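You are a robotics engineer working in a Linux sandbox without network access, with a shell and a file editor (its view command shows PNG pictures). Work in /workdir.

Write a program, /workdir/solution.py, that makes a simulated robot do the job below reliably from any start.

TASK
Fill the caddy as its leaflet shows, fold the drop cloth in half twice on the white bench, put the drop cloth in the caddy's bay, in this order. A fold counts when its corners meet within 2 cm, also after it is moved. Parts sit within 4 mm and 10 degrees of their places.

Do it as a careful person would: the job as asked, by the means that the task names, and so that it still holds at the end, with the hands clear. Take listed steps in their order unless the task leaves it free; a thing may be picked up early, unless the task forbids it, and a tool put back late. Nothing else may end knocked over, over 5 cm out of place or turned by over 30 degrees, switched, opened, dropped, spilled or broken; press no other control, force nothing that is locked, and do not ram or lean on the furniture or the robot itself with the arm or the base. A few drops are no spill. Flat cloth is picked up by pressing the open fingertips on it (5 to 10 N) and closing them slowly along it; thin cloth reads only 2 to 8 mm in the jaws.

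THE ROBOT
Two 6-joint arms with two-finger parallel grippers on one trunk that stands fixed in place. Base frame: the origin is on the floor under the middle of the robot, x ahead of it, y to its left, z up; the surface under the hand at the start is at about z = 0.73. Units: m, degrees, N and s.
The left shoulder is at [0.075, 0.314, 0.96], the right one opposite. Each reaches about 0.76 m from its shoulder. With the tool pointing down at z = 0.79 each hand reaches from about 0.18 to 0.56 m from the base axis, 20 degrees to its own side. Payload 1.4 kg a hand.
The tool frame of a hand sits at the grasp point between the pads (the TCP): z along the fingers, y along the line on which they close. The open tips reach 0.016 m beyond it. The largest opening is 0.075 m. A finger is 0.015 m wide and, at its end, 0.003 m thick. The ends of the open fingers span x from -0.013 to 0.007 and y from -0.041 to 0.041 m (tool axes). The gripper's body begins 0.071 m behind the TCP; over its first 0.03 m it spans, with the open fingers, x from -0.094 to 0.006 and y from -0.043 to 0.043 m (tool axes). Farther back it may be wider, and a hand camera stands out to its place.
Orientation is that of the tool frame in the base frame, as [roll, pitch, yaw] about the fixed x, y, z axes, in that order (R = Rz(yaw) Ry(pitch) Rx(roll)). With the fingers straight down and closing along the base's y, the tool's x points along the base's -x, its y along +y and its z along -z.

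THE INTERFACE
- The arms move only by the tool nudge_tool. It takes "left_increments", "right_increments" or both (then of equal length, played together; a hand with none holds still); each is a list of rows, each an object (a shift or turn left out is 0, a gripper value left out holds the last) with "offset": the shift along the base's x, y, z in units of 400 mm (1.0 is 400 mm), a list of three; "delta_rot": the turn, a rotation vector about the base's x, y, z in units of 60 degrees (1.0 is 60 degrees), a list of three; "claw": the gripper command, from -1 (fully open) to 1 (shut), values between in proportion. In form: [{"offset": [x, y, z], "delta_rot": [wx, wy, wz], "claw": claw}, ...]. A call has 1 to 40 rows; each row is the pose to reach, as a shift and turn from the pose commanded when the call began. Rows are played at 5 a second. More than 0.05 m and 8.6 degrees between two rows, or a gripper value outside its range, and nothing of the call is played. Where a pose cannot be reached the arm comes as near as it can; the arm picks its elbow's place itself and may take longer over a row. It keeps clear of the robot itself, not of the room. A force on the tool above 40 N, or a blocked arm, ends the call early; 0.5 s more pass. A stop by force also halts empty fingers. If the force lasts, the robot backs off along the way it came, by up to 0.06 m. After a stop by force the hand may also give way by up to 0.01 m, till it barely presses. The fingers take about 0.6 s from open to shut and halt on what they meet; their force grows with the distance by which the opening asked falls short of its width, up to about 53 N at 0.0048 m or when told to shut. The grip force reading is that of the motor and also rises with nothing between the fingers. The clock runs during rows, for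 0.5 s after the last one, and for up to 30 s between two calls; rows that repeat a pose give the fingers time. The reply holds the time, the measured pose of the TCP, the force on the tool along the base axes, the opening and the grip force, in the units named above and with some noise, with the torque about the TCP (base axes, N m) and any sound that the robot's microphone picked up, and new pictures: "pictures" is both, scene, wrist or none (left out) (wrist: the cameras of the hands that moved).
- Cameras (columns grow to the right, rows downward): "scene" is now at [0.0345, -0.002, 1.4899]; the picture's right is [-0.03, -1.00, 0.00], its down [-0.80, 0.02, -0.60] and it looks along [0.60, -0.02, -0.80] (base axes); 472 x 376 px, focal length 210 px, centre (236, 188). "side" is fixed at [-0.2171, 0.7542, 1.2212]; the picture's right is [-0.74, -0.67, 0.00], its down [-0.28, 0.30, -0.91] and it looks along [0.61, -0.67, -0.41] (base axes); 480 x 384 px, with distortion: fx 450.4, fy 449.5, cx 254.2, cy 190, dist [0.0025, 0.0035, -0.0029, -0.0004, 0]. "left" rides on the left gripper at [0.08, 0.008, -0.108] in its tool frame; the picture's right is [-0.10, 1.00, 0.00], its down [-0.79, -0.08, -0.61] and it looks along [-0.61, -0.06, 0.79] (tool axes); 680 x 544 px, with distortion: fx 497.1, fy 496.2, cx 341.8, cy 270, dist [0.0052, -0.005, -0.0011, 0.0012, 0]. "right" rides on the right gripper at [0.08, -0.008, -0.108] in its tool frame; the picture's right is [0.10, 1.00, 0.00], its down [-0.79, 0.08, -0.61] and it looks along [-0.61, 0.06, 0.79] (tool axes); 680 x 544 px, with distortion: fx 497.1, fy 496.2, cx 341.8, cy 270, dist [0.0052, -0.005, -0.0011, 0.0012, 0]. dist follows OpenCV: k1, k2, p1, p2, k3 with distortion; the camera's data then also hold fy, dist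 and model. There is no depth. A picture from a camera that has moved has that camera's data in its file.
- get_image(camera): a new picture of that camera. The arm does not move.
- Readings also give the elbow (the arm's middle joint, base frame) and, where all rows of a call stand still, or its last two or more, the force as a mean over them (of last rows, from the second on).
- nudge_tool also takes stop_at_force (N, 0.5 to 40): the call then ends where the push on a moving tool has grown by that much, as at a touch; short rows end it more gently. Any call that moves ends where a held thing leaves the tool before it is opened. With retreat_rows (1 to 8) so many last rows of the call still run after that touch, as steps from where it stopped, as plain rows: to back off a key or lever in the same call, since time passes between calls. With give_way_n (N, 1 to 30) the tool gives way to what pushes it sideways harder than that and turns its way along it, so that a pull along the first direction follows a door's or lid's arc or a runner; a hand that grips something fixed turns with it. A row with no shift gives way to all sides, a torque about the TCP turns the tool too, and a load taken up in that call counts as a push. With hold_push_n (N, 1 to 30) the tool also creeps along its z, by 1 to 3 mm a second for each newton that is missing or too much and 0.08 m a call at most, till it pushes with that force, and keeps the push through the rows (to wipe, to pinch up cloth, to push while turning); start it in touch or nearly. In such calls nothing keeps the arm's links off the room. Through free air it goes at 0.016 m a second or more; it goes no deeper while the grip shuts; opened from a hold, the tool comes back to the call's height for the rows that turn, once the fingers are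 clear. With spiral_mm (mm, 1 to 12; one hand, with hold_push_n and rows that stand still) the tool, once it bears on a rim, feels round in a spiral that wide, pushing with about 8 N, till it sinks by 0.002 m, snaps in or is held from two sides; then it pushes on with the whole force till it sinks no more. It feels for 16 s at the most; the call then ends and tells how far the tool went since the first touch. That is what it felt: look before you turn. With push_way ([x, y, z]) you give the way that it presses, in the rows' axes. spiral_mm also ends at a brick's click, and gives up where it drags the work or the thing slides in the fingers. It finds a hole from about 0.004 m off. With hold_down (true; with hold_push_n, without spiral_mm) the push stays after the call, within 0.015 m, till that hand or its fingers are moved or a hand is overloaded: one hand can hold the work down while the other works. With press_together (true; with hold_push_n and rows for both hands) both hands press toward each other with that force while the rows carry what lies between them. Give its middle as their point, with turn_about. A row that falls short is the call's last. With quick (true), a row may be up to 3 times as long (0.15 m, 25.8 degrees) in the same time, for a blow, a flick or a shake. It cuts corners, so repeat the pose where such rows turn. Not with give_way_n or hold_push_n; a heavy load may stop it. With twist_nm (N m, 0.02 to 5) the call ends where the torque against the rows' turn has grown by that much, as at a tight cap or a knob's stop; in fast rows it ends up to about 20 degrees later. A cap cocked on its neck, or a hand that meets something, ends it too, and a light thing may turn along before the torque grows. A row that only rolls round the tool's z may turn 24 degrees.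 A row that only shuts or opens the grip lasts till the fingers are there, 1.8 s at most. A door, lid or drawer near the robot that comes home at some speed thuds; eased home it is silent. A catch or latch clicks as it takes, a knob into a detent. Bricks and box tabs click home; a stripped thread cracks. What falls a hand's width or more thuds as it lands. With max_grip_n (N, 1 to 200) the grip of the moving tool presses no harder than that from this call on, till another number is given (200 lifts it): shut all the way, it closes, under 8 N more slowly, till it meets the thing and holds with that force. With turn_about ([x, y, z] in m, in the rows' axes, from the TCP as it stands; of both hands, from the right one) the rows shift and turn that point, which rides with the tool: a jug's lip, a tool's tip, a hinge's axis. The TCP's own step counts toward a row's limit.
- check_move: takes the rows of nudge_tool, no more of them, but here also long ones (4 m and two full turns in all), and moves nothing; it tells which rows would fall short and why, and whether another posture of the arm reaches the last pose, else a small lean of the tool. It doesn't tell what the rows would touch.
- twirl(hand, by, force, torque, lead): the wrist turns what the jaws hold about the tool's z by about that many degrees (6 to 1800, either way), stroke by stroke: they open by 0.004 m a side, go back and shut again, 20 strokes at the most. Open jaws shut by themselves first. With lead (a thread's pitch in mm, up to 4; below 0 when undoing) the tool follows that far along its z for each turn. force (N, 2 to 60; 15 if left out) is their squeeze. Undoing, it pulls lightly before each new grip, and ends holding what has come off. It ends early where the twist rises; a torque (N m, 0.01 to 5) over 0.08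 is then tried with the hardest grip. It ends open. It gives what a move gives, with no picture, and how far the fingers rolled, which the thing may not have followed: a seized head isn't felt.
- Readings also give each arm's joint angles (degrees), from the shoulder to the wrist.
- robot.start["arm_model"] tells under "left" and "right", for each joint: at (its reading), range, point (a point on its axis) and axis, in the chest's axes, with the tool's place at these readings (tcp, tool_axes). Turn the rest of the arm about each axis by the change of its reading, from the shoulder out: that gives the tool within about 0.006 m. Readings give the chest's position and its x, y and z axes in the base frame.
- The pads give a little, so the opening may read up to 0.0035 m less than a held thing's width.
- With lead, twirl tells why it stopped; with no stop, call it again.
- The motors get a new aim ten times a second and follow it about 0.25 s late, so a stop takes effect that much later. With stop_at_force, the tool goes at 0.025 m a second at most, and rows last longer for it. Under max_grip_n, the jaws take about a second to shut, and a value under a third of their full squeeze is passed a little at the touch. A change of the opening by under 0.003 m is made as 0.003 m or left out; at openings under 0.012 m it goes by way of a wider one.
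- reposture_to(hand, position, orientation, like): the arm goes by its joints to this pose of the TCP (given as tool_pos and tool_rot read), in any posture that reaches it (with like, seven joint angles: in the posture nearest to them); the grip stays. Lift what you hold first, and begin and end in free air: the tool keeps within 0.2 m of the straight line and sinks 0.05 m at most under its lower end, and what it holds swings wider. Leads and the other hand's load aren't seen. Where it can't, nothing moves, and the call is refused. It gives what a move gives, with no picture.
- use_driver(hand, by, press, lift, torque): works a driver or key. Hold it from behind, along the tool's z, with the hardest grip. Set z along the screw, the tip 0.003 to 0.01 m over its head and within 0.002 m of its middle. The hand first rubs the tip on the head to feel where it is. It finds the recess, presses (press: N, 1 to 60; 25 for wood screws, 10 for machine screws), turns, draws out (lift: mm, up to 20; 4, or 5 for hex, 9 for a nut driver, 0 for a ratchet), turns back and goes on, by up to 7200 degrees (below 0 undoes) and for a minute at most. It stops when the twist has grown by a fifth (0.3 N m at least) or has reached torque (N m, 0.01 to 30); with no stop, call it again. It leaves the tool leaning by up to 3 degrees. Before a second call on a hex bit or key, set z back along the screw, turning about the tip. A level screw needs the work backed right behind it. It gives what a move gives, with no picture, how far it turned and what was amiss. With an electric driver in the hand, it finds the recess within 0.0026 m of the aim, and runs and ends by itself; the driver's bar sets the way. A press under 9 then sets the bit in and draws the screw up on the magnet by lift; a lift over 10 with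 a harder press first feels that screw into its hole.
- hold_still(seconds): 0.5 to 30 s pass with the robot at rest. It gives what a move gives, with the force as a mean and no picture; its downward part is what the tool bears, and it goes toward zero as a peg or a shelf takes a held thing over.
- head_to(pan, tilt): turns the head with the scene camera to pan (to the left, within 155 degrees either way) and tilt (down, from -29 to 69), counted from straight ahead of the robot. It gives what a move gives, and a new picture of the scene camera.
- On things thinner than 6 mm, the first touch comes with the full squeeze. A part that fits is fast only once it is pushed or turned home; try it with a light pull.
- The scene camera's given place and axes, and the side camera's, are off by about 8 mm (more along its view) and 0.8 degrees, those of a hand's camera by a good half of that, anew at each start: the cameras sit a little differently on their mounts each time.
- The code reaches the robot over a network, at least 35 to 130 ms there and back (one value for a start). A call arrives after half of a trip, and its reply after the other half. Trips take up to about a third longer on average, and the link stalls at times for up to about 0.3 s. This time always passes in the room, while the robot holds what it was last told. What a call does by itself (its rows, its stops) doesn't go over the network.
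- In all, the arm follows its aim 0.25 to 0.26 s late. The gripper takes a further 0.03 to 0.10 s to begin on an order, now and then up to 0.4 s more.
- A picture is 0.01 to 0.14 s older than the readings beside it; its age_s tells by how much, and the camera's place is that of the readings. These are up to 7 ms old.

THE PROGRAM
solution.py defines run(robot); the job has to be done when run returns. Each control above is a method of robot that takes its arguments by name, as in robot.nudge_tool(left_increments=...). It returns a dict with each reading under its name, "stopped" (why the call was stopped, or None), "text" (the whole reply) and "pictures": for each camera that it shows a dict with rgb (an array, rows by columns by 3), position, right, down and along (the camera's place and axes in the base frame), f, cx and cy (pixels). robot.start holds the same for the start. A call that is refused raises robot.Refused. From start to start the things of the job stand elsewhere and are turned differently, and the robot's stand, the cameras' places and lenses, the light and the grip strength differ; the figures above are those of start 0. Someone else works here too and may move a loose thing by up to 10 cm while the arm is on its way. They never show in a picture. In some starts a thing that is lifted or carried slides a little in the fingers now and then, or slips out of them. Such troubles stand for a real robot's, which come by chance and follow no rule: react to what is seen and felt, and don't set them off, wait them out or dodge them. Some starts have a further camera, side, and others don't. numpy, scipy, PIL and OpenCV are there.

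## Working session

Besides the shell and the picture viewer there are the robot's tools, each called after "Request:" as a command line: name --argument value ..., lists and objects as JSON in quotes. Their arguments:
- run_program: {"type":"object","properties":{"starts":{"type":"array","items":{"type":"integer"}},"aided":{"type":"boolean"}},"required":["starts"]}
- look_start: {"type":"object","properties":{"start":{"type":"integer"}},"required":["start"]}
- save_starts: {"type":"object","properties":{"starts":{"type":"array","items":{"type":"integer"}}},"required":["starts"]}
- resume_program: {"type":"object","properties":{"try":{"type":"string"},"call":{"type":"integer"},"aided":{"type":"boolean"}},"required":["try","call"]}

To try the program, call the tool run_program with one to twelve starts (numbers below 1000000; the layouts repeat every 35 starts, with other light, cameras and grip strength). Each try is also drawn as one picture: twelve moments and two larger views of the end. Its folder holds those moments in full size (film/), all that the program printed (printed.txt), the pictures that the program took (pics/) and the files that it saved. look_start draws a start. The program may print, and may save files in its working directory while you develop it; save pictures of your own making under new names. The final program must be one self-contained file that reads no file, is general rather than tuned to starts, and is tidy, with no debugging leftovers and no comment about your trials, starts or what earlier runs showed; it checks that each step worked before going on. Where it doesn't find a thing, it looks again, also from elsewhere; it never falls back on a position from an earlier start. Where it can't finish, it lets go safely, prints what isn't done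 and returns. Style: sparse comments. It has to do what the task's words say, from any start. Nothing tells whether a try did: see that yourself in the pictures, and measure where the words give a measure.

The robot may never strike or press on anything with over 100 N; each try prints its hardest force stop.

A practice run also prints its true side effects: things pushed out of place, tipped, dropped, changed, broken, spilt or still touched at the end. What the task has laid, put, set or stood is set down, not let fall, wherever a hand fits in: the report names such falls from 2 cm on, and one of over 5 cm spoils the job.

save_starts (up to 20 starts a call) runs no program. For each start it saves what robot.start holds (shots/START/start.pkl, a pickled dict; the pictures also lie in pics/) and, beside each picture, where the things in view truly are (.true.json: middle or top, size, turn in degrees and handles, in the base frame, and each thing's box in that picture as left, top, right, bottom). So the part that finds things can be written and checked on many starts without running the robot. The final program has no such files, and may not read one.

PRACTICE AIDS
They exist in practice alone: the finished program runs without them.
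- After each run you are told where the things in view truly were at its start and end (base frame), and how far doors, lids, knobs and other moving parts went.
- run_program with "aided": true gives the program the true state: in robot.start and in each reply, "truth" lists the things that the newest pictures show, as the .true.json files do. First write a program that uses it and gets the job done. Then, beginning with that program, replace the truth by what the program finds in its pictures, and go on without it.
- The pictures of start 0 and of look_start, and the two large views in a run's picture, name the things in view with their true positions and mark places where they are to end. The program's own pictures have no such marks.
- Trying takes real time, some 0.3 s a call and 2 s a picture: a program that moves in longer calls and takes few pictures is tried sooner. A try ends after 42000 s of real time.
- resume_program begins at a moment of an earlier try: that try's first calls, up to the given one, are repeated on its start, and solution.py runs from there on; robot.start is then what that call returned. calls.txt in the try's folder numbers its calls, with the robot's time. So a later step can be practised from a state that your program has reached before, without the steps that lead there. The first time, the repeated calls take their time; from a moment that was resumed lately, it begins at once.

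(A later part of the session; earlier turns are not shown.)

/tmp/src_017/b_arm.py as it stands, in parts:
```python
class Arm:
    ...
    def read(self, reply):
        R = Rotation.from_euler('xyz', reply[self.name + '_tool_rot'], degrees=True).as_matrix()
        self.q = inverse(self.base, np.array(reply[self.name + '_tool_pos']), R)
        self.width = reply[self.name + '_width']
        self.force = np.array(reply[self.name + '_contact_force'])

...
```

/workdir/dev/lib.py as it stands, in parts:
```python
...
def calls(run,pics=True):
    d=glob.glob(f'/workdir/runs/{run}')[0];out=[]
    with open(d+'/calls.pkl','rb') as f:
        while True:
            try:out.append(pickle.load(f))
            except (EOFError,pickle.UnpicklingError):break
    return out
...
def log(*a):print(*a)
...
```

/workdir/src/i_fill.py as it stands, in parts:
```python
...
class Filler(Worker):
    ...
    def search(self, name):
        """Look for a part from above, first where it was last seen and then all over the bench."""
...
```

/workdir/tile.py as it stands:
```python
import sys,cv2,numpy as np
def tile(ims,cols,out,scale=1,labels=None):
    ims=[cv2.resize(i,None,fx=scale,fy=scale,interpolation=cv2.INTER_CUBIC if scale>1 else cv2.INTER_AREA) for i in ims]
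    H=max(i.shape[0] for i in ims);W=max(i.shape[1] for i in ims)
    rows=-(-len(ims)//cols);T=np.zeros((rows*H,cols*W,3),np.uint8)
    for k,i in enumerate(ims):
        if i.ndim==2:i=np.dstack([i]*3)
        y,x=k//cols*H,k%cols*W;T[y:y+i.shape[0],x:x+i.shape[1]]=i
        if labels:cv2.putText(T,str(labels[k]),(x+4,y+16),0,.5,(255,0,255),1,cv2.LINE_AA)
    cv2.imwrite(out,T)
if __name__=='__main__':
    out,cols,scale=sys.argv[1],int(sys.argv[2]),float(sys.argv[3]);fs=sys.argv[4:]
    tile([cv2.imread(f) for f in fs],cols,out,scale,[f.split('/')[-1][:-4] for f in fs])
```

Request:
run_program --starts '[1,2,3,5,7,8,12,13,15,16,19]' --aided true

```text
start 1: the program ran to its end; ended at 123 s after 74 calls; force stops 0; side effects: drop cloth is still touched; picture: runs/027_start1/film.png
truly, at the start (base frame, m): paint caddy middle [0.388, -0.405, 0.748], turned -81.0 degrees; red paint pot middle [0.282, 0.275, 0.764], turned -7.0 degrees; yellow paint pot middle [0.55, 0.272, 0.745], turned 87.0 degrees; green paint pot middle [0.23, 0.196, 0.764], turned 110.0 degrees; blue paint pot middle [0.359, 0.35, 0.752], turned -53.0 degrees; black paint pot middle [0.302, 0.342, 0.752], turned 129.0 degrees; stencil brush middle [0.475, 0.298, 0.791], turned -90.0 degrees; stencil brush middle [0.475, 0.246, 0.791], turned -90.0 degrees; stencil brush middle [0.475, 0.194, 0.791], turned -90.0 degrees; drop cloth middle [0.395, -0.02, 0.731], its own corners [[0.195, 0.127, 0.731], [0.197, -0.168, 0.731], [0.593, -0.166, 0.731], [0.593, 0.125, 0.731]], 99% lying open; white bench top [0.495, -0.27, 0.73], turned -90.0 degrees; caddy's bay top [0.442, -0.397, 0.736], turned -81.0 degrees; brown project board middle [0.37, 0.245, 0.745],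 turned -90.0 degrees; paint caddy leaflet middle [0.714, -0.039, 0.863], turned -90.0 degrees
truly, at the end (base frame, m): paint caddy middle [0.388, -0.405, 0.748], turned -81.0 degrees; red paint pot middle [0.282, 0.275, 0.764], turned -7.0 degrees; yellow paint pot middle [0.55, 0.272, 0.745], turned 87.0 degrees; green paint pot middle [0.23, 0.196, 0.764], turned 110.0 degrees; blue paint pot middle [0.359, 0.35, 0.752], turned -53.0 degrees; black paint pot middle [0.302, 0.342, 0.752], turned 129.0 degrees; stencil brush middle [0.475, 0.298, 0.791], turned -90.0 degrees; stencil brush middle [0.475, 0.246, 0.791], turned -90.0 degrees; stencil brush middle [0.475, 0.194, 0.791], turned -90.0 degrees; drop cloth middle [0.401, 0.006, 0.739], its own corners [[0.421, 0.161, 0.731], [0.267, 0.011, 0.737], [0.278, 0.035, 0.731], [0.455, 0.154, 0.731]], 45% lying open; white bench top [0.495, -0.27, 0.73], turned -90.0 degrees; caddy's bay top [0.442, -0.397, 0.736], turned -81.0 degrees; brown project board middle [0.37, 0.245, 0.745], turned -90.0 degrees; paint caddy leaflet middle [0.714, -0.039, 0.863], turned -90.0 degrees; tile collage leaflet middle [0.564, 0.03, 0.508], turned -90.0 degrees

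start 2: the program ran to its end; ended at 117 s after 74 calls; force stops 0; side effects: drop cloth is still touched; picture: runs/027_start2/film.png
truly, at the start (base frame, m): paint caddy middle [0.532, -0.352, 0.748], turned -73.0 degrees; red paint pot middle [0.638, 0.333, 0.745], turned 95.0 degrees; yellow paint pot middle [0.51, 0.31, 0.764], turned 71.0 degrees; green paint pot middle [0.354, 0.388, 0.745], turned 7.0 degrees; blue paint pot middle [0.295, 0.261, 0.752], turned -104.0 degrees; white paint pot middle [0.542, 0.205, 0.752], turned -159.0 degrees; black paint pot middle [0.552, 0.422, 0.752], turned 22.0 degrees; stencil brush middle [0.557, 0.351, 0.791], turned -84.0 degrees; stencil brush middle [0.563, 0.3, 0.791], turned -84.0 degrees; stencil brush middle [0.568, 0.248, 0.791], turned -84.0 degrees; drop cloth middle [0.445, 0.03, 0.731], its own corners [[0.245, 0.177, 0.731], [0.247, -0.118, 0.731], [0.643, -0.116, 0.731], [0.643, 0.175, 0.731]], 99% lying open; white bench top [0.545, -0.22, 0.73], turned -90.0 degrees; caddy's bay top [0.585, -0.336, 0.736], turned -73.0 degrees; brown project board middle [0.459, 0.288, 0.745], turned -84.0 degrees
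truly, at the end (base frame, m): paint caddy middle [0.532, -0.352, 0.748], turned -73.0 degrees; red paint pot middle [0.638, 0.333, 0.745], turned 95.0 degrees; yellow paint pot middle [0.51, 0.31, 0.764], turned 71.0 degrees; green paint pot middle [0.354, 0.388, 0.745], turned 7.0 degrees; blue paint pot middle [0.295, 0.261, 0.752], turned -104.0 degrees; white paint pot middle [0.542, 0.205, 0.752], turned -159.0 degrees; black paint pot middle [0.552, 0.422, 0.752], turned 22.0 degrees; stencil brush middle [0.557, 0.351, 0.791], turned -84.0 degrees; stencil brush middle [0.563, 0.3, 0.791], turned -84.0 degrees; stencil brush middle [0.568, 0.248, 0.791], turned -84.0 degrees; drop cloth middle [0.406, 0.006, 0.739], its own corners [[0.432, 0.163, 0.733], [0.28, 0.038, 0.745], [0.279, 0.026, 0.731], [0.439, 0.149, 0.731]], 44% lying open; white bench top [0.545, -0.22, 0.73], turned -90.0 degrees; caddy's bay top [0.585, -0.336, 0.736], turned -73.0 degrees; brown project board middle [0.459, 0.288, 0.745], turned -84.0 degrees

start 3: the program ran to its end; ended at 130 s after 76 calls; force stops 0; side effects: drop cloth is still touched; picture: runs/027_start3/film.png
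truly, at the start (base frame, m): paint caddy middle [0.483, -0.323, 0.748], turned 82.0 degrees; red paint pot middle [0.518, 0.361, 0.752], turned 51.0 degrees; yellow paint pot middle [0.646, 0.196, 0.752], turned -145.0 degrees; green paint pot middle [0.62, 0.272, 0.752], turned 55.0 degrees; blue paint pot middle [0.488, 0.179, 0.764], turned -91.0 degrees; white paint pot middle [0.393, 0.356, 0.745], turned 176.0 degrees; black paint pot middle [0.305, 0.362, 0.752], turned -56.0 degrees; stencil brush middle [0.543, 0.273, 0.791], turned -94.0 degrees; stencil brush middle [0.539, 0.221, 0.791], turned -94.0 degrees; stencil brush middle [0.535, 0.169, 0.791], turned -94.0 degrees; drop cloth middle [0.495, -0.02, 0.731], its own corners [[0.295, 0.127, 0.731], [0.297, -0.168, 0.731], [0.693, -0.166, 0.731], [0.693, 0.125, 0.731]], 99% lying open; white bench top [0.595, -0.27, 0.73], turned -90.0 degrees; caddy's bay top [0.428, -0.316, 0.736], turned 82.0 degrees; brown project board middle [0.434, 0.229, 0.745], turned -94.0 degrees
truly, at the end (base frame, m): paint caddy middle [0.483, -0.323, 0.748], turned 82.0 degrees; red paint pot middle [0.518, 0.361, 0.752], turned 51.0 degrees; yellow paint pot middle [0.646, 0.196, 0.752], turned -145.0 degrees; green paint pot middle [0.62, 0.272, 0.752], turned 55.0 degrees; blue paint pot middle [0.488, 0.179, 0.764], turned -91.0 degrees; white paint pot middle [0.393, 0.356, 0.745], turned 176.0 degrees; black paint pot middle [0.305, 0.362, 0.752], turned -56.0 degrees; stencil brush middle [0.543, 0.273, 0.791], turned -94.0 degrees; stencil brush middle [0.539, 0.221, 0.791], turned -94.0 degrees; stencil brush middle [0.535, 0.169, 0.791], turned -94.0 degrees; drop cloth middle [0.417, 0.004, 0.74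], its own corners [[0.438, 0.152, 0.733], [0.293, 0.033, 0.754], [0.289, 0.029, 0.731], [0.438, 0.145, 0.731]], 43% lying open; white bench top [0.595, -0.27, 0.73], turned -90.0 degrees; caddy's bay top [0.428, -0.316, 0.736], turned 82.0 degrees; brown project board middle [0.434, 0.229, 0.745], turned -94.0 degrees

start 5: the program ran to its end; ended at 111 s after 74 calls; force stops 0; side effects: drop cloth is still touched; picture: runs/027_start5/film.png
truly, at the start (base frame, m): paint caddy middle [0.509, -0.343, 0.748], turned 167.0 degrees; red paint pot middle [0.387, 0.524, 0.752], turned 116.0 degrees; yellow paint pot middle [0.31, 0.499, 0.752], turned -164.0 degrees; green paint pot middle [0.612, 0.471, 0.745], turned -72.0 degrees; blue paint pot middle [0.448, 0.435, 0.764], turned 38.0 degrees; white paint pot middle [0.331, 0.28, 0.753], turned -127.0 degrees; black paint pot middle [0.325, 0.405, 0.764], turned 84.0 degrees; stencil brush middle [0.535, 0.432, 0.791], turned -87.0 degrees; stencil brush middle [0.538, 0.38, 0.791], turned -87.0 degrees; stencil brush middle [0.541, 0.328, 0.791], turned -87.0 degrees; drop cloth middle [0.445, 0.13, 0.731], its own corners [[0.245, 0.277, 0.731], [0.247, -0.018, 0.731], [0.643, -0.016, 0.731], [0.643, 0.275, 0.731]], 99% lying open; white bench top [0.545, -0.12, 0.73], turned -90.0 degrees; brown project board middle [0.433, 0.375, 0.745], turned -87.0 degrees
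truly, at the end (base frame, m): paint caddy middle [0.509, -0.343, 0.748], turned 167.0 degrees; red paint pot middle [0.387, 0.524, 0.752], turned 116.0 degrees; yellow paint pot middle [0.31, 0.499, 0.752], turned -164.0 degrees; green paint pot middle [0.612, 0.471, 0.745], turned -72.0 degrees; blue paint pot middle [0.448, 0.435, 0.764], turned 38.0 degrees; white paint pot middle [0.408, 0.279, 0.752], turned -66.0 degrees; black paint pot middle [0.325, 0.405, 0.764], turned 84.0 degrees; stencil brush middle [0.535, 0.432, 0.791], turned -87.0 degrees; stencil brush middle [0.538, 0.38, 0.791], turned -87.0 degrees; stencil brush middle [0.541, 0.328, 0.791], turned -87.0 degrees; drop cloth middle [0.381, 0.07, 0.737], its own corners [[0.421, 0.233, 0.733], [0.244, 0.086, 0.75], [0.23, 0.078, 0.731], [0.424, 0.224, 0.731]], 46% lying open; white bench top [0.545, -0.12, 0.73], turned -90.0 degrees; caddy's bay top [0.497, -0.396, 0.736], turned 167.0 degrees; brown project board middle [0.433, 0.375, 0.745], turned -87.0 degrees

start 7: the program ran to its end; ended at 123 s after 76 calls; force stops 0; side effects: drop cloth is still touched; picture: runs/027_start7/film.png
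truly, at the start (base frame, m): paint caddy middle [0.419, -0.316, 0.748], turned -94.0 degrees; red paint pot middle [0.333, 0.286, 0.764], turned 71.0 degrees; yellow paint pot middle [0.566, 0.276, 0.752], turned 147.0 degrees; green paint pot middle [0.38, 0.372, 0.752], turned 52.0 degrees; blue paint pot middle [0.483, 0.399, 0.752], turned -45.0 degrees; white paint pot middle [0.235, 0.415, 0.752], turned -143.0 degrees; black paint pot middle [0.268, 0.224, 0.764], turned -127.0 degrees; stencil brush middle [0.469, 0.334, 0.791], turned -85.0 degrees; stencil brush middle [0.474, 0.283, 0.791], turned -85.0 degrees; stencil brush middle [0.479, 0.231, 0.791], turned -85.0 degrees; drop cloth middle [0.431, 0.046, 0.732], its own corners [[0.24, 0.199, 0.75], [0.226, -0.092, 0.731], [0.623, -0.109, 0.731], [0.635, 0.181, 0.731]], 100% lying open; white bench top [0.545, -0.22, 0.73], turned -90.0 degrees; caddy's bay top [0.474, -0.319, 0.736], turned -94.0 degrees; brown project board middle [0.369, 0.273, 0.745], turned -85.0 degrees
truly, at the end (base frame, m): paint caddy middle [0.419, -0.316, 0.748], turned -94.0 degrees; red paint pot middle [0.333, 0.286, 0.764], turned 71.0 degrees; yellow paint pot middle [0.566, 0.276, 0.752], turned 147.0 degrees; green paint pot middle [0.38, 0.372, 0.752], turned 52.0 degrees; blue paint pot middle [0.483, 0.399, 0.752], turned -45.0 degrees; white paint pot middle [0.235, 0.415, 0.752], turned -143.0 degrees; black paint pot middle [0.268, 0.224, 0.764], turned -127.0 degrees; stencil brush middle [0.469, 0.334, 0.791], turned -85.0 degrees; stencil brush middle [0.474, 0.283, 0.791], turned -85.0 degrees; stencil brush middle [0.479, 0.231, 0.791], turned -85.0 degrees; drop cloth middle [0.389, 0.0, 0.738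], its own corners [[0.391, 0.155, 0.733], [0.25, 0.005, 0.732], [0.25, 0.004, 0.731], [0.414, 0.159, 0.731]], 46% lying open; white bench top [0.545, -0.22, 0.73], turned -90.0 degrees; caddy's bay top [0.474, -0.319, 0.736], turned -94.0 degrees; brown project board middle [0.369, 0.273, 0.745], turned -85.0 degrees

start 8: the program ran to its end; ended at 127 s after 74 calls; force stops 0; side effects: drop cloth is still touched; picture: runs/027_start8/film.png
truly, at the start (base frame, m): paint caddy middle [0.437, -0.273, 0.748], turned -94.0 degrees; red paint pot middle [0.31, 0.425, 0.752], turned -180.0 degrees; yellow paint pot middle [0.407, 0.43, 0.752], turned 80.0 degrees; green paint pot middle [0.593, 0.278, 0.745], turned -83.0 degrees; blue paint pot middle [0.293, 0.256, 0.764], turned 173.0 degrees; white paint pot middle [0.55, 0.4, 0.752], turned -136.0 degrees; black paint pot middle [0.21, 0.289, 0.752], turned -1.0 degrees; stencil brush middle [0.515, 0.341, 0.791], turned -84.0 degrees; stencil brush middle [0.521, 0.29, 0.791], turned -84.0 degrees; stencil brush middle [0.526, 0.238, 0.791], turned -84.0 degrees; drop cloth middle [0.445, 0.049, 0.731], its own corners [[0.236, 0.182, 0.731], [0.257, -0.112, 0.731], [0.653, -0.083, 0.731], [0.632, 0.206, 0.731]], 100% lying open; caddy's bay top [0.492, -0.277, 0.736], turned -94.0 degrees; brown project board middle [0.416, 0.279, 0.745], turned -84.0 degrees
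truly, at the end (base frame, m): paint caddy middle [0.437, -0.273, 0.748], turned -94.0 degrees; red paint pot middle [0.31, 0.425, 0.752], turned -180.0 degrees; yellow paint pot middle [0.407, 0.43, 0.752], turned 80.0 degrees; green paint pot middle [0.593, 0.278, 0.745], turned -83.0 degrees; blue paint pot middle [0.293, 0.256, 0.764], turned 173.0 degrees; white paint pot middle [0.55, 0.4, 0.752], turned -136.0 degrees; black paint pot middle [0.21, 0.289, 0.752], turned -1.0 degrees; stencil brush middle [0.515, 0.341, 0.791], turned -84.0 degrees; stencil brush middle [0.521, 0.29, 0.791], turned -84.0 degrees; stencil brush middle [0.526, 0.238, 0.791], turned -84.0 degrees; drop cloth middle [0.395, 0.054, 0.739], its own corners [[0.407, 0.201, 0.731], [0.274, 0.08, 0.732], [0.258, 0.073, 0.732], [0.426, 0.2, 0.731]], 43% lying open; white bench top [0.545, -0.22, 0.73], turned -90.0 degrees; caddy's bay top [0.492, -0.277, 0.736], turned -94.0 degrees; brown project board middle [0.416, 0.279, 0.745], turned -84.0 degrees

start 12: the program ran to its end; ended at 110 s after 74 calls; force stops 0; side effects: drop cloth is still touched; picture: runs/027_start12/film.png
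truly, at the start (base frame, m): paint caddy middle [0.463, -0.342, 0.748], turned -95.0 degrees; red paint pot middle [0.3, 0.4, 0.752], turned 131.0 degrees; yellow paint pot middle [0.246, 0.281, 0.764], turned 99.0 degrees; green paint pot middle [0.268, 0.222, 0.764], turned -112.0 degrees; blue paint pot middle [0.575, 0.367, 0.752], turned 54.0 degrees; white paint pot middle [0.485, 0.413, 0.752], turned -81.0 degrees; black paint pot middle [0.553, 0.236, 0.752], turned -104.0 degrees; stencil brush middle [0.487, 0.341, 0.791], turned -87.0 degrees; stencil brush middle [0.49, 0.289, 0.791], turned -87.0 degrees; stencil brush middle [0.493, 0.237, 0.791], turned -87.0 degrees; drop cloth middle [0.445, 0.03, 0.731], its own corners [[0.245, 0.177, 0.731], [0.247, -0.118, 0.731], [0.643, -0.116, 0.731], [0.643, 0.175, 0.731]], 99% lying open; white bench top [0.545, -0.22, 0.73], turned -90.0 degrees; caddy's bay top [0.518, -0.347, 0.736], turned -95.0 degrees; brown project board middle [0.385, 0.283, 0.745], turned -87.0 degrees
truly, at the end (base frame, m): paint caddy middle [0.463, -0.342, 0.748], turned -95.0 degrees; red paint pot middle [0.3, 0.4, 0.752], turned 131.0 degrees; yellow paint pot middle [0.246, 0.281, 0.764], turned 99.0 degrees; green paint pot middle [0.268, 0.222, 0.764], turned -112.0 degrees; blue paint pot middle [0.575, 0.367, 0.752], turned 54.0 degrees; white paint pot middle [0.485, 0.413, 0.752], turned -81.0 degrees; black paint pot middle [0.553, 0.236, 0.752], turned -104.0 degrees; stencil brush middle [0.487, 0.341, 0.791], turned -87.0 degrees; stencil brush middle [0.49, 0.289, 0.791], turned -87.0 degrees; stencil brush middle [0.493, 0.237, 0.791], turned -87.0 degrees; drop cloth middle [0.401, 0.018, 0.74],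 its own corners [[0.418, 0.17, 0.734], [0.276, 0.057, 0.733], [0.284, 0.042, 0.731], [0.437, 0.151, 0.731]], 43% lying open; white bench top [0.545, -0.22, 0.73], turned -90.0 degrees; caddy's bay top [0.518, -0.347, 0.736], turned -95.0 degrees; brown project board middle [0.385, 0.283, 0.745], turned -87.0 degrees; tile collage leaflet middle [0.614, 0.08, 0.508], turned -90.0 degrees

start 13: the program ran to its end; ended at 106 s after 73 calls; force stops 0; side effects: drop cloth is still touched; picture: runs/027_start13/film.png
truly, at the start (base frame, m): paint caddy middle [0.467, -0.285, 0.748], turned -172.0 degrees; red paint pot middle [0.314, 0.478, 0.752], turned 119.0 degrees; yellow paint pot middle [0.387, 0.371, 0.764], turned -169.0 degrees; green paint pot middle [0.574, 0.453, 0.752], turned -55.0 degrees; blue paint pot middle [0.566, 0.374, 0.752], turned -176.0 degrees; white paint pot middle [0.475, 0.53, 0.752], turned -91.0 degrees; black paint pot middle [0.427, 0.317, 0.764], turned -116.0 degrees; stencil brush middle [0.486, 0.424, 0.791], turned -94.0 degrees; stencil brush middle [0.483, 0.372, 0.791], turned -94.0 degrees; stencil brush middle [0.479, 0.32, 0.791], turned -94.0 degrees; drop cloth middle [0.445, 0.13, 0.731], its own corners [[0.245, 0.277, 0.731], [0.247, -0.018, 0.731], [0.643, -0.016, 0.731], [0.643, 0.275, 0.731]], 99% lying open; white bench top [0.545, -0.12, 0.73], turned -90.0 degrees; caddy's bay top [0.474, -0.34, 0.736], turned -172.0 degrees; brown project board middle [0.378, 0.38, 0.745], turned -94.0 degrees
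truly, at the end (base frame, m): paint caddy middle [0.467, -0.285, 0.748], turned -172.0 degrees; red paint pot middle [0.314, 0.478, 0.752], turned 119.0 degrees; yellow paint pot middle [0.387, 0.371, 0.764], turned -169.0 degrees; green paint pot middle [0.574, 0.453, 0.752], turned -55.0 degrees; blue paint pot middle [0.566, 0.374, 0.752], turned -176.0 degrees; white paint pot middle [0.475, 0.53, 0.752], turned -91.0 degrees; black paint pot middle [0.427, 0.317, 0.764], turned -116.0 degrees; stencil brush middle [0.486, 0.424, 0.791], turned -94.0 degrees; stencil brush middle [0.483, 0.372, 0.791], turned -94.0 degrees; stencil brush middle [0.479, 0.32, 0.791], turned -94.0 degrees; drop cloth middle [0.407, 0.122, 0.738], its own corners [[0.425, 0.273, 0.733], [0.273, 0.146, 0.733], [0.273, 0.145, 0.731], [0.441, 0.269, 0.731]], 45% lying open; white bench top [0.545, -0.12, 0.73], turned -90.0 degrees; caddy's bay top [0.474, -0.34, 0.736], turned -172.0 degrees; brown project board middle [0.378, 0.38, 0.745], turned -94.0 degrees

start 15: the program ran to its end; ended at 120 s after 73 calls; force stops 0; side effects: none; picture: runs/027_start15/film.png
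truly, at the start (base frame, m): paint caddy middle [0.398, -0.405, 0.748], turned 14.0 degrees; red paint pot middle [0.582, 0.341, 0.745], turned 93.0 degrees; yellow paint pot middle [0.458, 0.252, 0.764], turned 102.0 degrees; green paint pot middle [0.354, 0.42, 0.752], turned -46.0 degrees; blue paint pot middle [0.591, 0.286, 0.752], turned 74.0 degrees; white paint pot middle [0.467, 0.431, 0.752], turned -70.0 degrees; black paint pot middle [0.412, 0.223, 0.764], turned -72.0 degrees; stencil brush middle [0.497, 0.347, 0.791], turned -85.0 degrees; stencil brush middle [0.502, 0.295, 0.791], turned -85.0 degrees; stencil brush middle [0.506, 0.243, 0.791], turned -85.0 degrees; drop cloth middle [0.445, 0.03, 0.731], its own corners [[0.245, 0.177, 0.731], [0.247, -0.118, 0.731], [0.643, -0.116, 0.731], [0.643, 0.175, 0.731]], 99% lying open; white bench top [0.545, -0.22, 0.73], turned -90.0 degrees; caddy's bay top [0.385, -0.351, 0.736], turned 14.0 degrees; brown project board middle [0.397, 0.286, 0.745], turned -85.0 degrees
truly, at the end (base frame, m): paint caddy middle [0.398, -0.405, 0.748], turned 14.0 degrees; red paint pot middle [0.582, 0.341, 0.745], turned 93.0 degrees; yellow paint pot middle [0.458, 0.252, 0.764], turned 102.0 degrees; green paint pot middle [0.354, 0.42, 0.752], turned -46.0 degrees; blue paint pot middle [0.591, 0.286, 0.752], turned 74.0 degrees; white paint pot middle [0.467, 0.431, 0.752], turned -70.0 degrees; black paint pot middle [0.412, 0.223, 0.764], turned -72.0 degrees; stencil brush middle [0.497, 0.347, 0.791], turned -85.0 degrees; stencil brush middle [0.502, 0.295, 0.791], turned -85.0 degrees; stencil brush middle [0.506, 0.243, 0.791], turned -85.0 degrees; drop cloth middle [0.396, 0.005, 0.734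], its own corners [[0.414, 0.148, 0.733], [0.239, 0.017, 0.734], [0.239, 0.014, 0.733], [0.41, 0.144, 0.731]], 46% lying open; white bench top [0.545, -0.22, 0.73], turned -90.0 degrees; caddy's bay top [0.385, -0.351, 0.736], turned 14.0 degrees; brown project board middle [0.397, 0.286, 0.745], turned -85.0 degrees

start 16: the program ran to its end; ended at 115 s after 72 calls; force stops 0; side effects: drop cloth is still touched; picture: runs/027_start16/film.png
truly, at the start (base frame, m): paint caddy middle [0.483, -0.393, 0.748], turned 79.0 degrees; red paint pot middle [0.581, 0.352, 0.752], turned 19.0 degrees; yellow paint pot middle [0.272, 0.334, 0.752], turned 32.0 degrees; green paint pot middle [0.412, 0.368, 0.752], turned 144.0 degrees; blue paint pot middle [0.596, 0.193, 0.752], turned -18.0 degrees; white paint pot middle [0.401, 0.254, 0.764], turned 37.0 degrees; black paint pot middle [0.237, 0.202, 0.764], turned -17.0 degrees; stencil brush middle [0.474, 0.279, 0.791], turned -95.0 degrees; stencil brush middle [0.47, 0.227, 0.791], turned -95.0 degrees; stencil brush middle [0.466, 0.176, 0.791], turned -95.0 degrees; drop cloth middle [0.445, -0.02, 0.731], its own corners [[0.245, 0.127, 0.731], [0.247, -0.168, 0.731], [0.643, -0.166, 0.731], [0.643, 0.125, 0.731]], 99% lying open; white bench top [0.545, -0.27, 0.73], turned -90.0 degrees; caddy's bay top [0.429, -0.383, 0.736], turned 79.0 degrees; brown project board middle [0.365, 0.236, 0.745], turned -95.0 degrees
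truly, at the end (base frame, m): paint caddy middle [0.483, -0.393, 0.748], turned 79.0 degrees; red paint pot middle [0.581, 0.352, 0.752], turned 19.0 degrees; yellow paint pot middle [0.272, 0.334, 0.752], turned 32.0 degrees; green paint pot middle [0.412, 0.368, 0.752], turned 144.0 degrees; blue paint pot middle [0.596, 0.193, 0.752], turned -18.0 degrees; white paint pot middle [0.401, 0.254, 0.764], turned 37.0 degrees; black paint pot middle [0.237, 0.202, 0.764], turned -17.0 degrees; stencil brush middle [0.474, 0.279, 0.791], turned -95.0 degrees; stencil brush middle [0.47, 0.227, 0.791], turned -95.0 degrees; stencil brush middle [0.466, 0.176, 0.791], turned -95.0 degrees; drop cloth middle [0.376, -0.013, 0.737], its own corners [[0.394, 0.15, 0.731], [0.236, 0.0, 0.731], [0.234, -0.007, 0.731], [0.41, 0.14, 0.731]], 45% lying open; white bench top [0.545, -0.27, 0.73], turned -90.0 degrees; caddy's bay top [0.429, -0.383, 0.736], turned 79.0 degrees; brown project board middle [0.365, 0.236, 0.745], turned -95.0 degrees

start 19: the program ran to its end; ended at 115 s after 72 calls; force stops 0; side effects: drop cloth is still touched; picture: runs/027_start19/film.png
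truly, at the start (base frame, m): paint caddy middle [0.52, -0.419, 0.748], turned 162.0 degrees; red paint pot middle [0.223, 0.27, 0.752], turned 121.0 degrees; yellow paint pot middle [0.344, 0.401, 0.752], turned 54.0 degrees; green paint pot middle [0.578, 0.287, 0.752], turned -173.0 degrees; blue paint pot middle [0.567, 0.359, 0.752], turned 11.0 degrees; white paint pot middle [0.211, 0.216, 0.752], turned 163.0 degrees; black paint pot middle [0.228, 0.353, 0.745], turned -90.0 degrees; stencil brush middle [0.5, 0.352, 0.791], turned -90.0 degrees; stencil brush middle [0.5, 0.3, 0.791], turned -90.0 degrees; stencil brush middle [0.5, 0.248, 0.791], turned -90.0 degrees; drop cloth middle [0.46, 0.03, 0.731], its own corners [[0.257, 0.173, 0.731], [0.265, -0.122, 0.731], [0.661, -0.112, 0.731], [0.655, 0.178, 0.731]], 100% lying open; white bench top [0.545, -0.22, 0.73], turned -90.0 degrees; caddy's bay top [0.503, -0.471, 0.736], turned 162.0 degrees; brown project board middle [0.395, 0.3, 0.745], turned -90.0 degrees
truly, at the end (base frame, m): paint caddy middle [0.52, -0.419, 0.748], turned 162.0 degrees; red paint pot middle [0.223, 0.27, 0.752], turned 121.0 degrees; yellow paint pot middle [0.344, 0.401, 0.752], turned 54.0 degrees; green paint pot middle [0.578, 0.287, 0.752], turned -173.0 degrees; blue paint pot middle [0.567, 0.359, 0.752], turned 11.0 degrees; white paint pot middle [0.211, 0.216, 0.752], turned 163.0 degrees; black paint pot middle [0.228, 0.353, 0.745], turned -90.0 degrees; stencil brush middle [0.5, 0.352, 0.791], turned -90.0 degrees; stencil brush middle [0.5, 0.3, 0.791], turned -90.0 degrees; stencil brush middle [0.5, 0.248, 0.791], turned -90.0 degrees; drop cloth middle [0.387, 0.02, 0.738], its own corners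 [[0.424, 0.181, 0.734], [0.26, 0.04, 0.734], [0.244, 0.033, 0.733], [0.426, 0.177, 0.731]], 47% lying open; white bench top [0.545, -0.22, 0.73], turned -90.0 degrees; caddy's bay top [0.503, -0.471, 0.736], turned 162.0 degrees; brown project board middle [0.395, 0.3, 0.745], turned -90.0 degrees
```

```bash
cd /workdir; for s in 1 2 3 5 7 8 12 13 15 16 19; do grep -h "TRIAL" runs/027_start$s/log.txt | sed "s/   >> TRIAL/s$s/"; done | sort -k2,2n -k4,4n -k6,6n
```

```text
s1 0 o 57 d 27 h 8 lean 25 err 0 off [1,0,2] jam 29 stops 0 risen [-2,-1,7] tent [17,15][10,15] w 3.8 up 3.8 shut [20,30][10,29] lat [1,-1]
s13 0 o 57 d 27 h 10 lean 25 err -4 off [-1,0,0] jam 28 stops 0 risen [2,2,11] tent [16,17][14,16] w 3.5 up 3.5 shut [21,32][12,31] lat [0,-1]
s7 0 o 57 d 27 h 11 lean 12 err 4 off [0,0,-1] jam 29 stops 0 risen [0,1,11] tent [16,15][16,15] w 3.5 up 3.5 shut [38,12][35,12] lat [3,3]
s16 0 o 57 d 34 h 10 lean 12 err 4 off [-2,0,-1] jam 23 stops 0 risen [0,1,8] tent [25,19][22,18] w 4.1 up 4.1 shut [37,12][34,12] lat [2,3]
s3 0 o 57 d 34 h 8 lean 25 err -4 off [-1,0,1] jam 22 stops 0 risen [1,0,8] tent [21,20][21,19] w 6.5 up 6.5 shut [27,32][25,14] lat [1,2]
s15 0 o 65 d 27 h 10 lean 12 err 0 off [1,-1,0] jam 36 stops 0 risen [0,0,10] tent [16,16][16,16] w 4.2 up 4.2 shut [23,39][21,38] lat [2,2]
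s2 0 o 65 d 27 h 8 lean 25 err 4 off [0,0,2] jam 38 stops 0 risen [2,1,8] tent [15,17][14,17] w 4.5 up 4.5 shut [34,36][32,17] lat [1,1]
s8 0 o 65 d 27 h 11 lean 12 err -4 off [1,0,0] jam 38 stops 0 risen [-3,0,9] tent [17,15][17,15] w 3.9 up 3.9 shut [27,28][26,27] lat [1,1]
s12 0 o 65 d 34 h 11 lean 25 err 4 off [-1,0,1] jam 31 stops 0 risen [1,0,14] tent [20,20][20,19] w 9.0 up 9.0 shut [32,21][19,20] lat [0,-1]
s19 0 o 65 d 34 h 10 lean 12 err -4 off [-1,-1,1] jam 31 stops 0 risen [0,-1,10] tent [22,19][21,20] w 3.8 up 3.5 shut [29,26][28,27] lat [1,1]
s5 0 o 65 d 34 h 8 lean 12 err 0 off [1,0,1] jam 31 stops 0 risen [0,-1,8] tent [23,13][20,13] w 6.3 up 5.9 shut [38,36][34,12] lat [2,1]
s12 1 o 57 d 27 h 10 lean 25 err 4 off [2,2,1] jam 30 stops 0 risen [-3,-2,9] tent [-11,-2][12,-1] w 2.8 up 2.8 shut [3,-2][21,-1] lat [-31,0]
s19 1 o 57 d 27 h 8 lean 12 err -4 off [0,0,1] jam 29 stops 0 risen [-1,1,6] tent [13,-2][13,-3] w 3.8 up 3.8 shut [32,-9][33,-9] lat [-1,2]
s5 1 o 57 d 27 h 11 lean 12 err 0 off [-1,0,1] jam 29 stops 0 risen [1,1,10] tent [2,-3][1,-1] w 2.6 up 2.6 shut [12,-3][13,-1] lat [-1,35]
s15 1 o 57 d 34 h 8 lean 12 err 0 off [-1,-1,0] jam 23 stops 0 risen [1,0,9] tent [14,-4][12,-4] w 5.7 up 3.4 shut [23,-4][12,-4] lat [1,5]
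s2 1 o 57 d 34 h 11 lean 25 err 4 off [1,0,2] jam 22 stops 0 risen [-1,0,11] tent [13,-4][12,-2] w 3.4 up 3.4 shut [25,-6][25,-4] lat [0,28]
s8 1 o 57 d 34 h 10 lean 12 err -4 off [0,1,0] jam 22 stops 0 risen [0,0,9] tent [22,-4][17,-3] w 3.9 up 3.9 shut [36,-4][18,-3] lat [0,4]
s16 1 o 65 d 27 h 8 lean 12 err 4 off [0,0,-1] jam 38 stops 0 risen [0,0,8] tent [2,-2][2,-2] w 3.4 up 3.4 shut [20,-6][10,-6] lat [-2,2]
s3 1 o 65 d 27 h 11 lean 25 err -4 off [1,2,1] jam 36 stops 0 risen [1,0,12] tent [3,-3][3,-3] w 2.6 up 2.6 shut [11,-3][18,-3] lat [-1,22]
s1 1 o 65 d 34 h 11 lean 25 err 0 off [0,1,2] jam 29 stops 0 risen [-2,-1,12] tent [15,-6][13,-5] w 8.6 up 2.6 shut [32,-6][24,-4] lat [-14,1]
s13 1 o 65 d 34 h 8 lean 25 err -4 off [1,0,0] jam 30 stops 0 risen [-1,-1,9] tent [15,-5][15,-4] w 9.0 up 9.0 shut [21,-5][15,-4] lat [-9,2]
s7 1 o 65 d 34 h 10 lean 12 err 4 off [-1,0,-1] jam 31 stops 0 risen [0,0,8] tent [7,-3][7,-3] w 3.5 up 3.5 shut [33,-3][9,-3] lat [-1,3]
s1 2 o 57 d 27 h 10 lean 25 err 0 off [2,1,2] jam 30 stops 0 risen [1,1,11] tent [-3,1][-2,2] w 3.5 up 3.5 shut [-12,18][-6,22] lat [-29,1]
s13 2 o 57 d 27 h 11 lean 25 err -4 off [0,1,0] jam 29 stops 0 risen [0,1,11] tent [-9,-1][-8,-1] w 2.2 up 2.2 shut [-9,16][-8,18] lat [-11,1]
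s7 2 o 57 d 27 h 8 lean 12 err 4 off [1,-1,0] jam 28 stops 0 risen [3,0,9] tent [-7,2][-6,3] w 2.9 up 2.9 shut [-13,8][-12,10] lat [-21,3]
s16 2 o 57 d 34 h 11 lean 12 err 4 off [0,0,-1] jam 23 stops 0 risen [-1,1,12] tent [-11,5][-10,3] w 3.6 up 3.6 shut [-12,11][-10,12] lat [-7,3]
s3 2 o 57 d 34 h 10 lean 25 err -4 off [2,2,1] jam 23 stops 0 risen [1,0,11] tent [-5,14][-4,8] w 2.9 up 2.9 shut [-5,21][-4,18] lat [5,21]
s15 2 o 65 d 27 h 11 lean 12 err 0 off [-1,0,0] jam 38 stops 0 risen [1,0,11] tent [-2,-4][-2,-4] w 0.0 up 0.0 shut [-2,-12][-2,-9] lat [6,5]
s2 2 o 65 d 27 h 10 lean 25 err 4 off [-2,2,1] jam 37 stops 0 risen [1,0,11] tent [-12,4][-11,3] w 2.5 up 2.5 shut [-12,18][-11,26] lat [2,26]
s8 2 o 65 d 27 h 8 lean 12 err -4 off [0,0,0] jam 36 stops 0 risen [1,0,7] tent [-3,3][-3,3] w 3.5 up 3.5 shut [-14,13][-12,3] lat [-15,4]
s12 2 o 65 d 34 h 8 lean 25 err 4 off [2,0,2] jam 31 stops 0 risen [-1,0,9] tent [-4,11][-5,11] w 3.4 up 3.4 shut [-6,29][-6,26] lat [-4,-1]
s19 2 o 65 d 34 h 11 lean 12 err -4 off [0,0,2] jam 29 stops 0 risen [1,0,11] tent [-12,-1][-12,-3] w 3.8 up 3.8 shut [-22,15][-20,1] lat [-1,1]
s5 2 o 65 d 34 h 10 lean 12 err 0 off [-1,0,1] jam 29 stops 0 risen [-2,0,10] tent [-10,0][-8,4] w 2.3 up 2.3 shut [-10,2][-8,7] lat [3,34]
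```

```bash
cd /workdir; cat dev/bpics.py; grep -n "risen\|lifted" runs/027_start15/log.txt | head; cat dev/sheet.py
```

```text
# bpics.py run starts.. : left wrist pictures before and after the first B pinch
exec(open('/workdir/dev/lib.py').read())
import re
run=sys.argv[1];ims=[]
for s in sys.argv[2:]:
    C=calls(f'{run}_start{s}');L=open(f'/workdir/runs/{run}_start{s}/log.txt').read().split('>> FOLD1')[1]
    for tag in ('over left','eased left'):
        i=int(re.search(r'(\d+) '+tag,L).group(1));p=C[i][2]['pictures']['left']
        im=cv2.imdecode(p['rgb'],1)[...,::-1][60:360,100:580];im=cv2.resize(im,(400,250),interpolation=cv2.INTER_AREA).copy();cv2.putText(im,s,(4,16),0,.6,(0,0,255),2);ims.append(im)
n=4;ims+=[ims[0]*0]*(-len(ims)%n);cv2.imwrite('/tmp/s.png',np.vstack([np.hstack(ims[i:i+n]) for i in range(0,len(ims),n)]))
31:32 risen left p [0.365  0.0594 0.7563] pitch 12.2 F [ 1.6 -0.9 -3.2] w 0.0391 g 0.0 stop None
35:37 lifted left p [0.3677 0.0584 0.7904] pitch 13.3 F [ 1.  -0.7 -4. ] w 0.0042 g 41.3 stop None
36:   >> TRIAL 0 o 65 d 27 h 10 lean 12 err 0 off [1,-1,0] jam 36 stops 0 risen [0,0,10] tent [16,16][16,16] w 4.2 up 4.2 shut [23,39][21,38] lat [2,2]
41:51 risen left p [0.4006 0.106  0.7549] pitch 12.4 F [-0.1 -0.7  3.2] w 0.0232 g 0.0 stop None
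45:56 lifted left p [0.4023 0.1047 0.7835] pitch 13.0 F [ 0.5 -0.8 -4.3] w 0.0034 g 54.2 stop None
46:   >> TRIAL 1 o 57 d 34 h 8 lean 12 err 0 off [-1,-1,0] jam 23 stops 0 risen [1,0,9] tent [14,-4][12,-4] w 5.7 up 3.4 shut [23,-4][12,-4] lat [1,5]
51:68 risen left p [0.3097 0.0517 0.7575] pitch 12.1 F [-0.4  1.  -3.4] w 0.0380 g 0.0 stop None
55:73 lifted left p [0.3106 0.0527 0.7875] pitch 12.3 F [-1.8 -0.2 -2.7] w 0.0000 g 41.1 stop None
56:   >> TRIAL 2 o 65 d 27 h 11 lean 12 err 0 off [-1,0,0] jam 38 stops 0 risen [1,0,11] tent [-2,-4][-2,-4] w 0.0 up 0.0 shut [-2,-12][-2,-9] lat [6,5]
# sheet.py run cam calls... -> /tmp/s.png ; cam may be a list like side,left ; crop via env CROP=x0,y0,x1,y1 (side/scene), K scale
exec(open('/workdir/dev/lib.py').read())
run,cams=sys.argv[1],sys.argv[2].split(',');C=calls(run);want=[int(x) for x in sys.argv[3:]]
crop=[int(x) for x in os.environ['CROP'].split(',')] if 'CROP' in os.environ else None
W=int(os.environ.get('W',400));ims=[]
for i in want:
    for j in range(i,len(C)):
        p=C[j][2].get('pictures') or {}
        hit=[c for c in cams if c in p]
        if hit:
            for c in hit:
                im=cv2.imdecode(p[c]['rgb'],1)[...,::-1]
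                if crop: im=im[crop[1]:crop[3],crop[0]:crop[2]]
                im=cv2.resize(im,(W,int(W*im.shape[0]/im.shape[1])),interpolation=cv2.INTER_CUBIC if W>im.shape[1] else cv2.INTER_AREA).copy()
                cv2.putText(im,f'{j} {c}',(4,16),0,.5,(0,0,255),2);ims.append(im)
            break
n=int(os.environ.get('N',4));h=max(i.shape[0] for i in ims)
out=np.zeros((h*((len(ims)+n-1)//n),W*n,3),np.uint8)
for k,im in enumerate(ims): out[h*(k//n):h*(k//n)+im.shape[0],W*(k%n):W*(k%n+1)]=im
cv2.imwrite(os.environ.get('O','/tmp/s.png'),out)
```

```bash
cd /workdir; cat > dev/tpics.py <<'E'
# tpics.py run cam tag1,tag2 starts.. : wrist pictures at the first log lines with these tags
exec(open('/workdir/dev/lib.py').read())
import re
run,cam,tags=sys.argv[1],sys.argv[2],sys.argv[3].split(',');ims=[]
x0,y0,x1,y1=[int(x) for x in os.environ.get('CROP','140,80,540,340').split(',')];W=int(os.environ.get('W',400))
for s in sys.argv[4:]:
    C=calls(f'{run}_start{s}');L=open(f'/workdir/runs/{run}_start{s}/log.txt').read().split(os.environ.get('AFTER','>> FOLD1'))[-1 if 'LAST' in os.environ else 1]
    for tag in tags:
        m=re.search(r'(\d+) '+tag,L)
        if not m: ims.append(np.zeros((int(W*(y1-y0)/(x1-x0)),W,3),np.uint8));continue
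        i=int(m.group(1))
        while cam not in (C[i][2].get('pictures') or {}): i+=int(os.environ.get('STEP',-1))
        im=cv2.imdecode(C[i][2]['pictures'][cam]['rgb'],1)[...,::-1][y0:y1,x0:x1];im=cv2.resize(im,(W,int(W*(y1-y0)/(x1-x0))),interpolation=cv2.INTER_AREA).astype(float)
        if 'RAW' not in os.environ: g=im.mean(2);lo,hi=np.percentile(g[g>70],[3,99.5]);im=(im-lo)/(hi-lo)*200+45
        im=im.clip(0,255).astype(np.uint8).copy();cv2.putText(im,f'{s} {i}',(4,16),0,.6,(0,0,255),2);ims.append(im)
n=int(os.environ.get('N',4));ims+=[ims[0]*0]*(-len(ims)%n);cv2.imwrite('/tmp/s.png',np.vstack([np.hstack(ims[i:i+n]) for i in range(0,len(ims),n)]))
E
python dev/tpics.py 027 left risen,lifted 1 7 15 2 8 12 19 3
```

```text
(no output)
```

View /tmp/s.png

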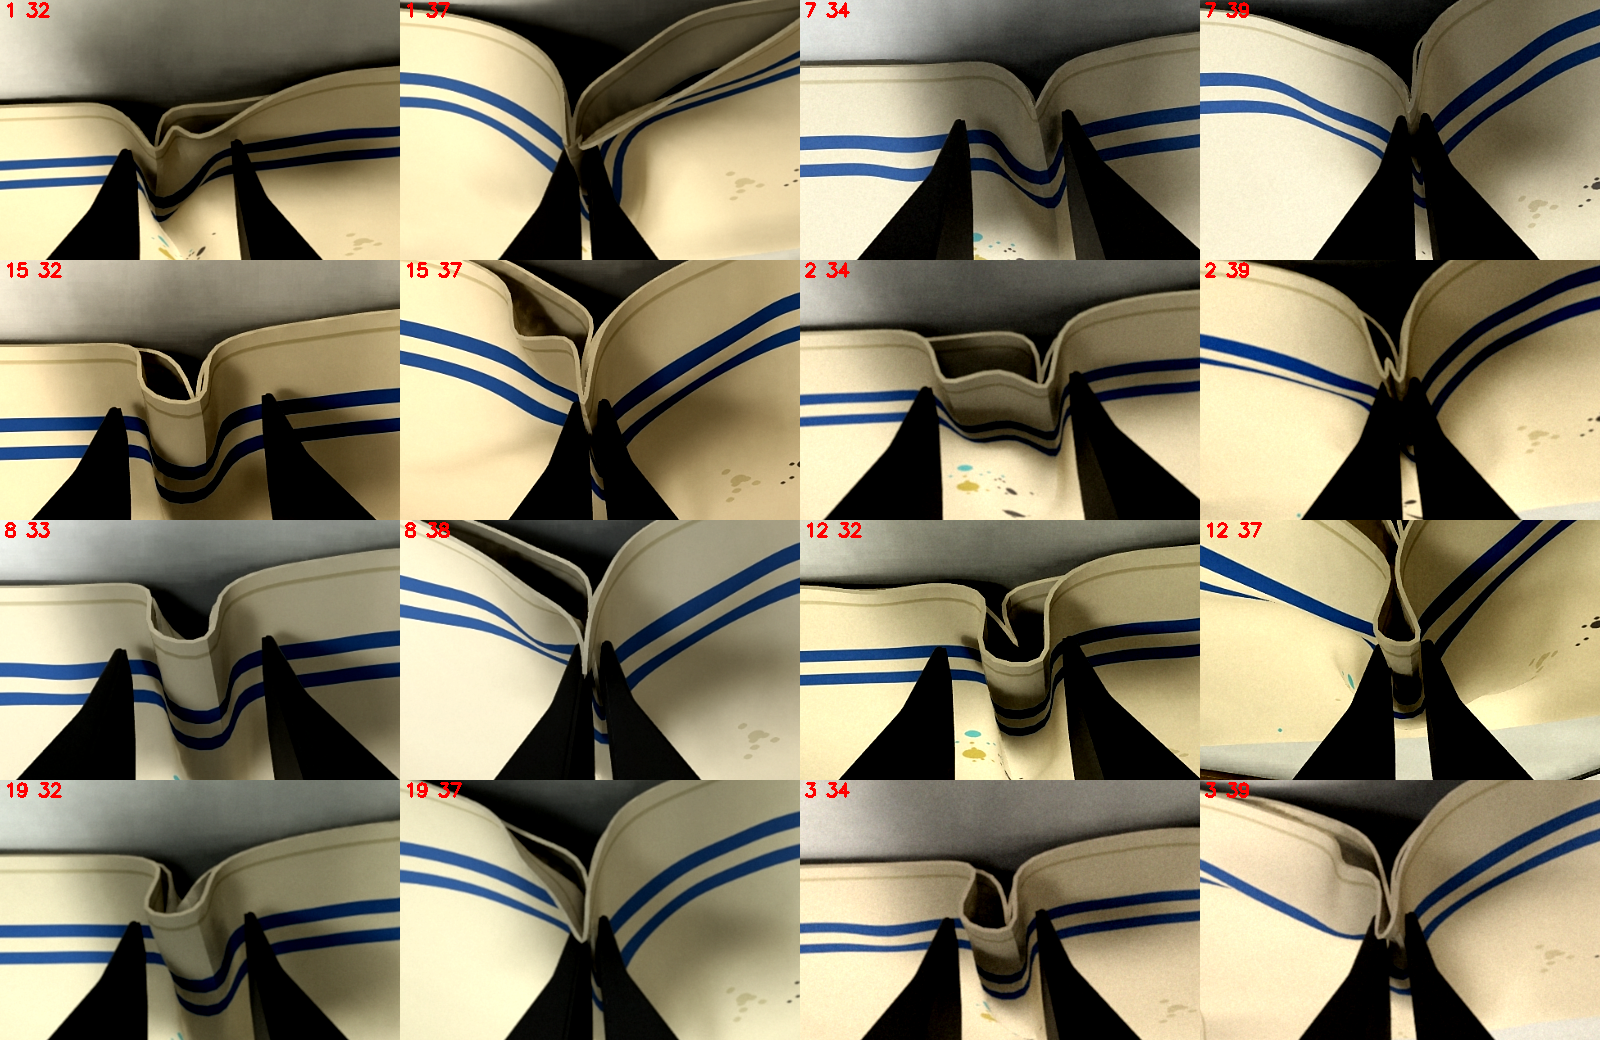

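```bash
cd /workdir; CROP=230,110,450,300 W=520 N=3 python dev/tpics.py 027 left risen 8 2 12 15 19 1
```

```text
(no output)
```

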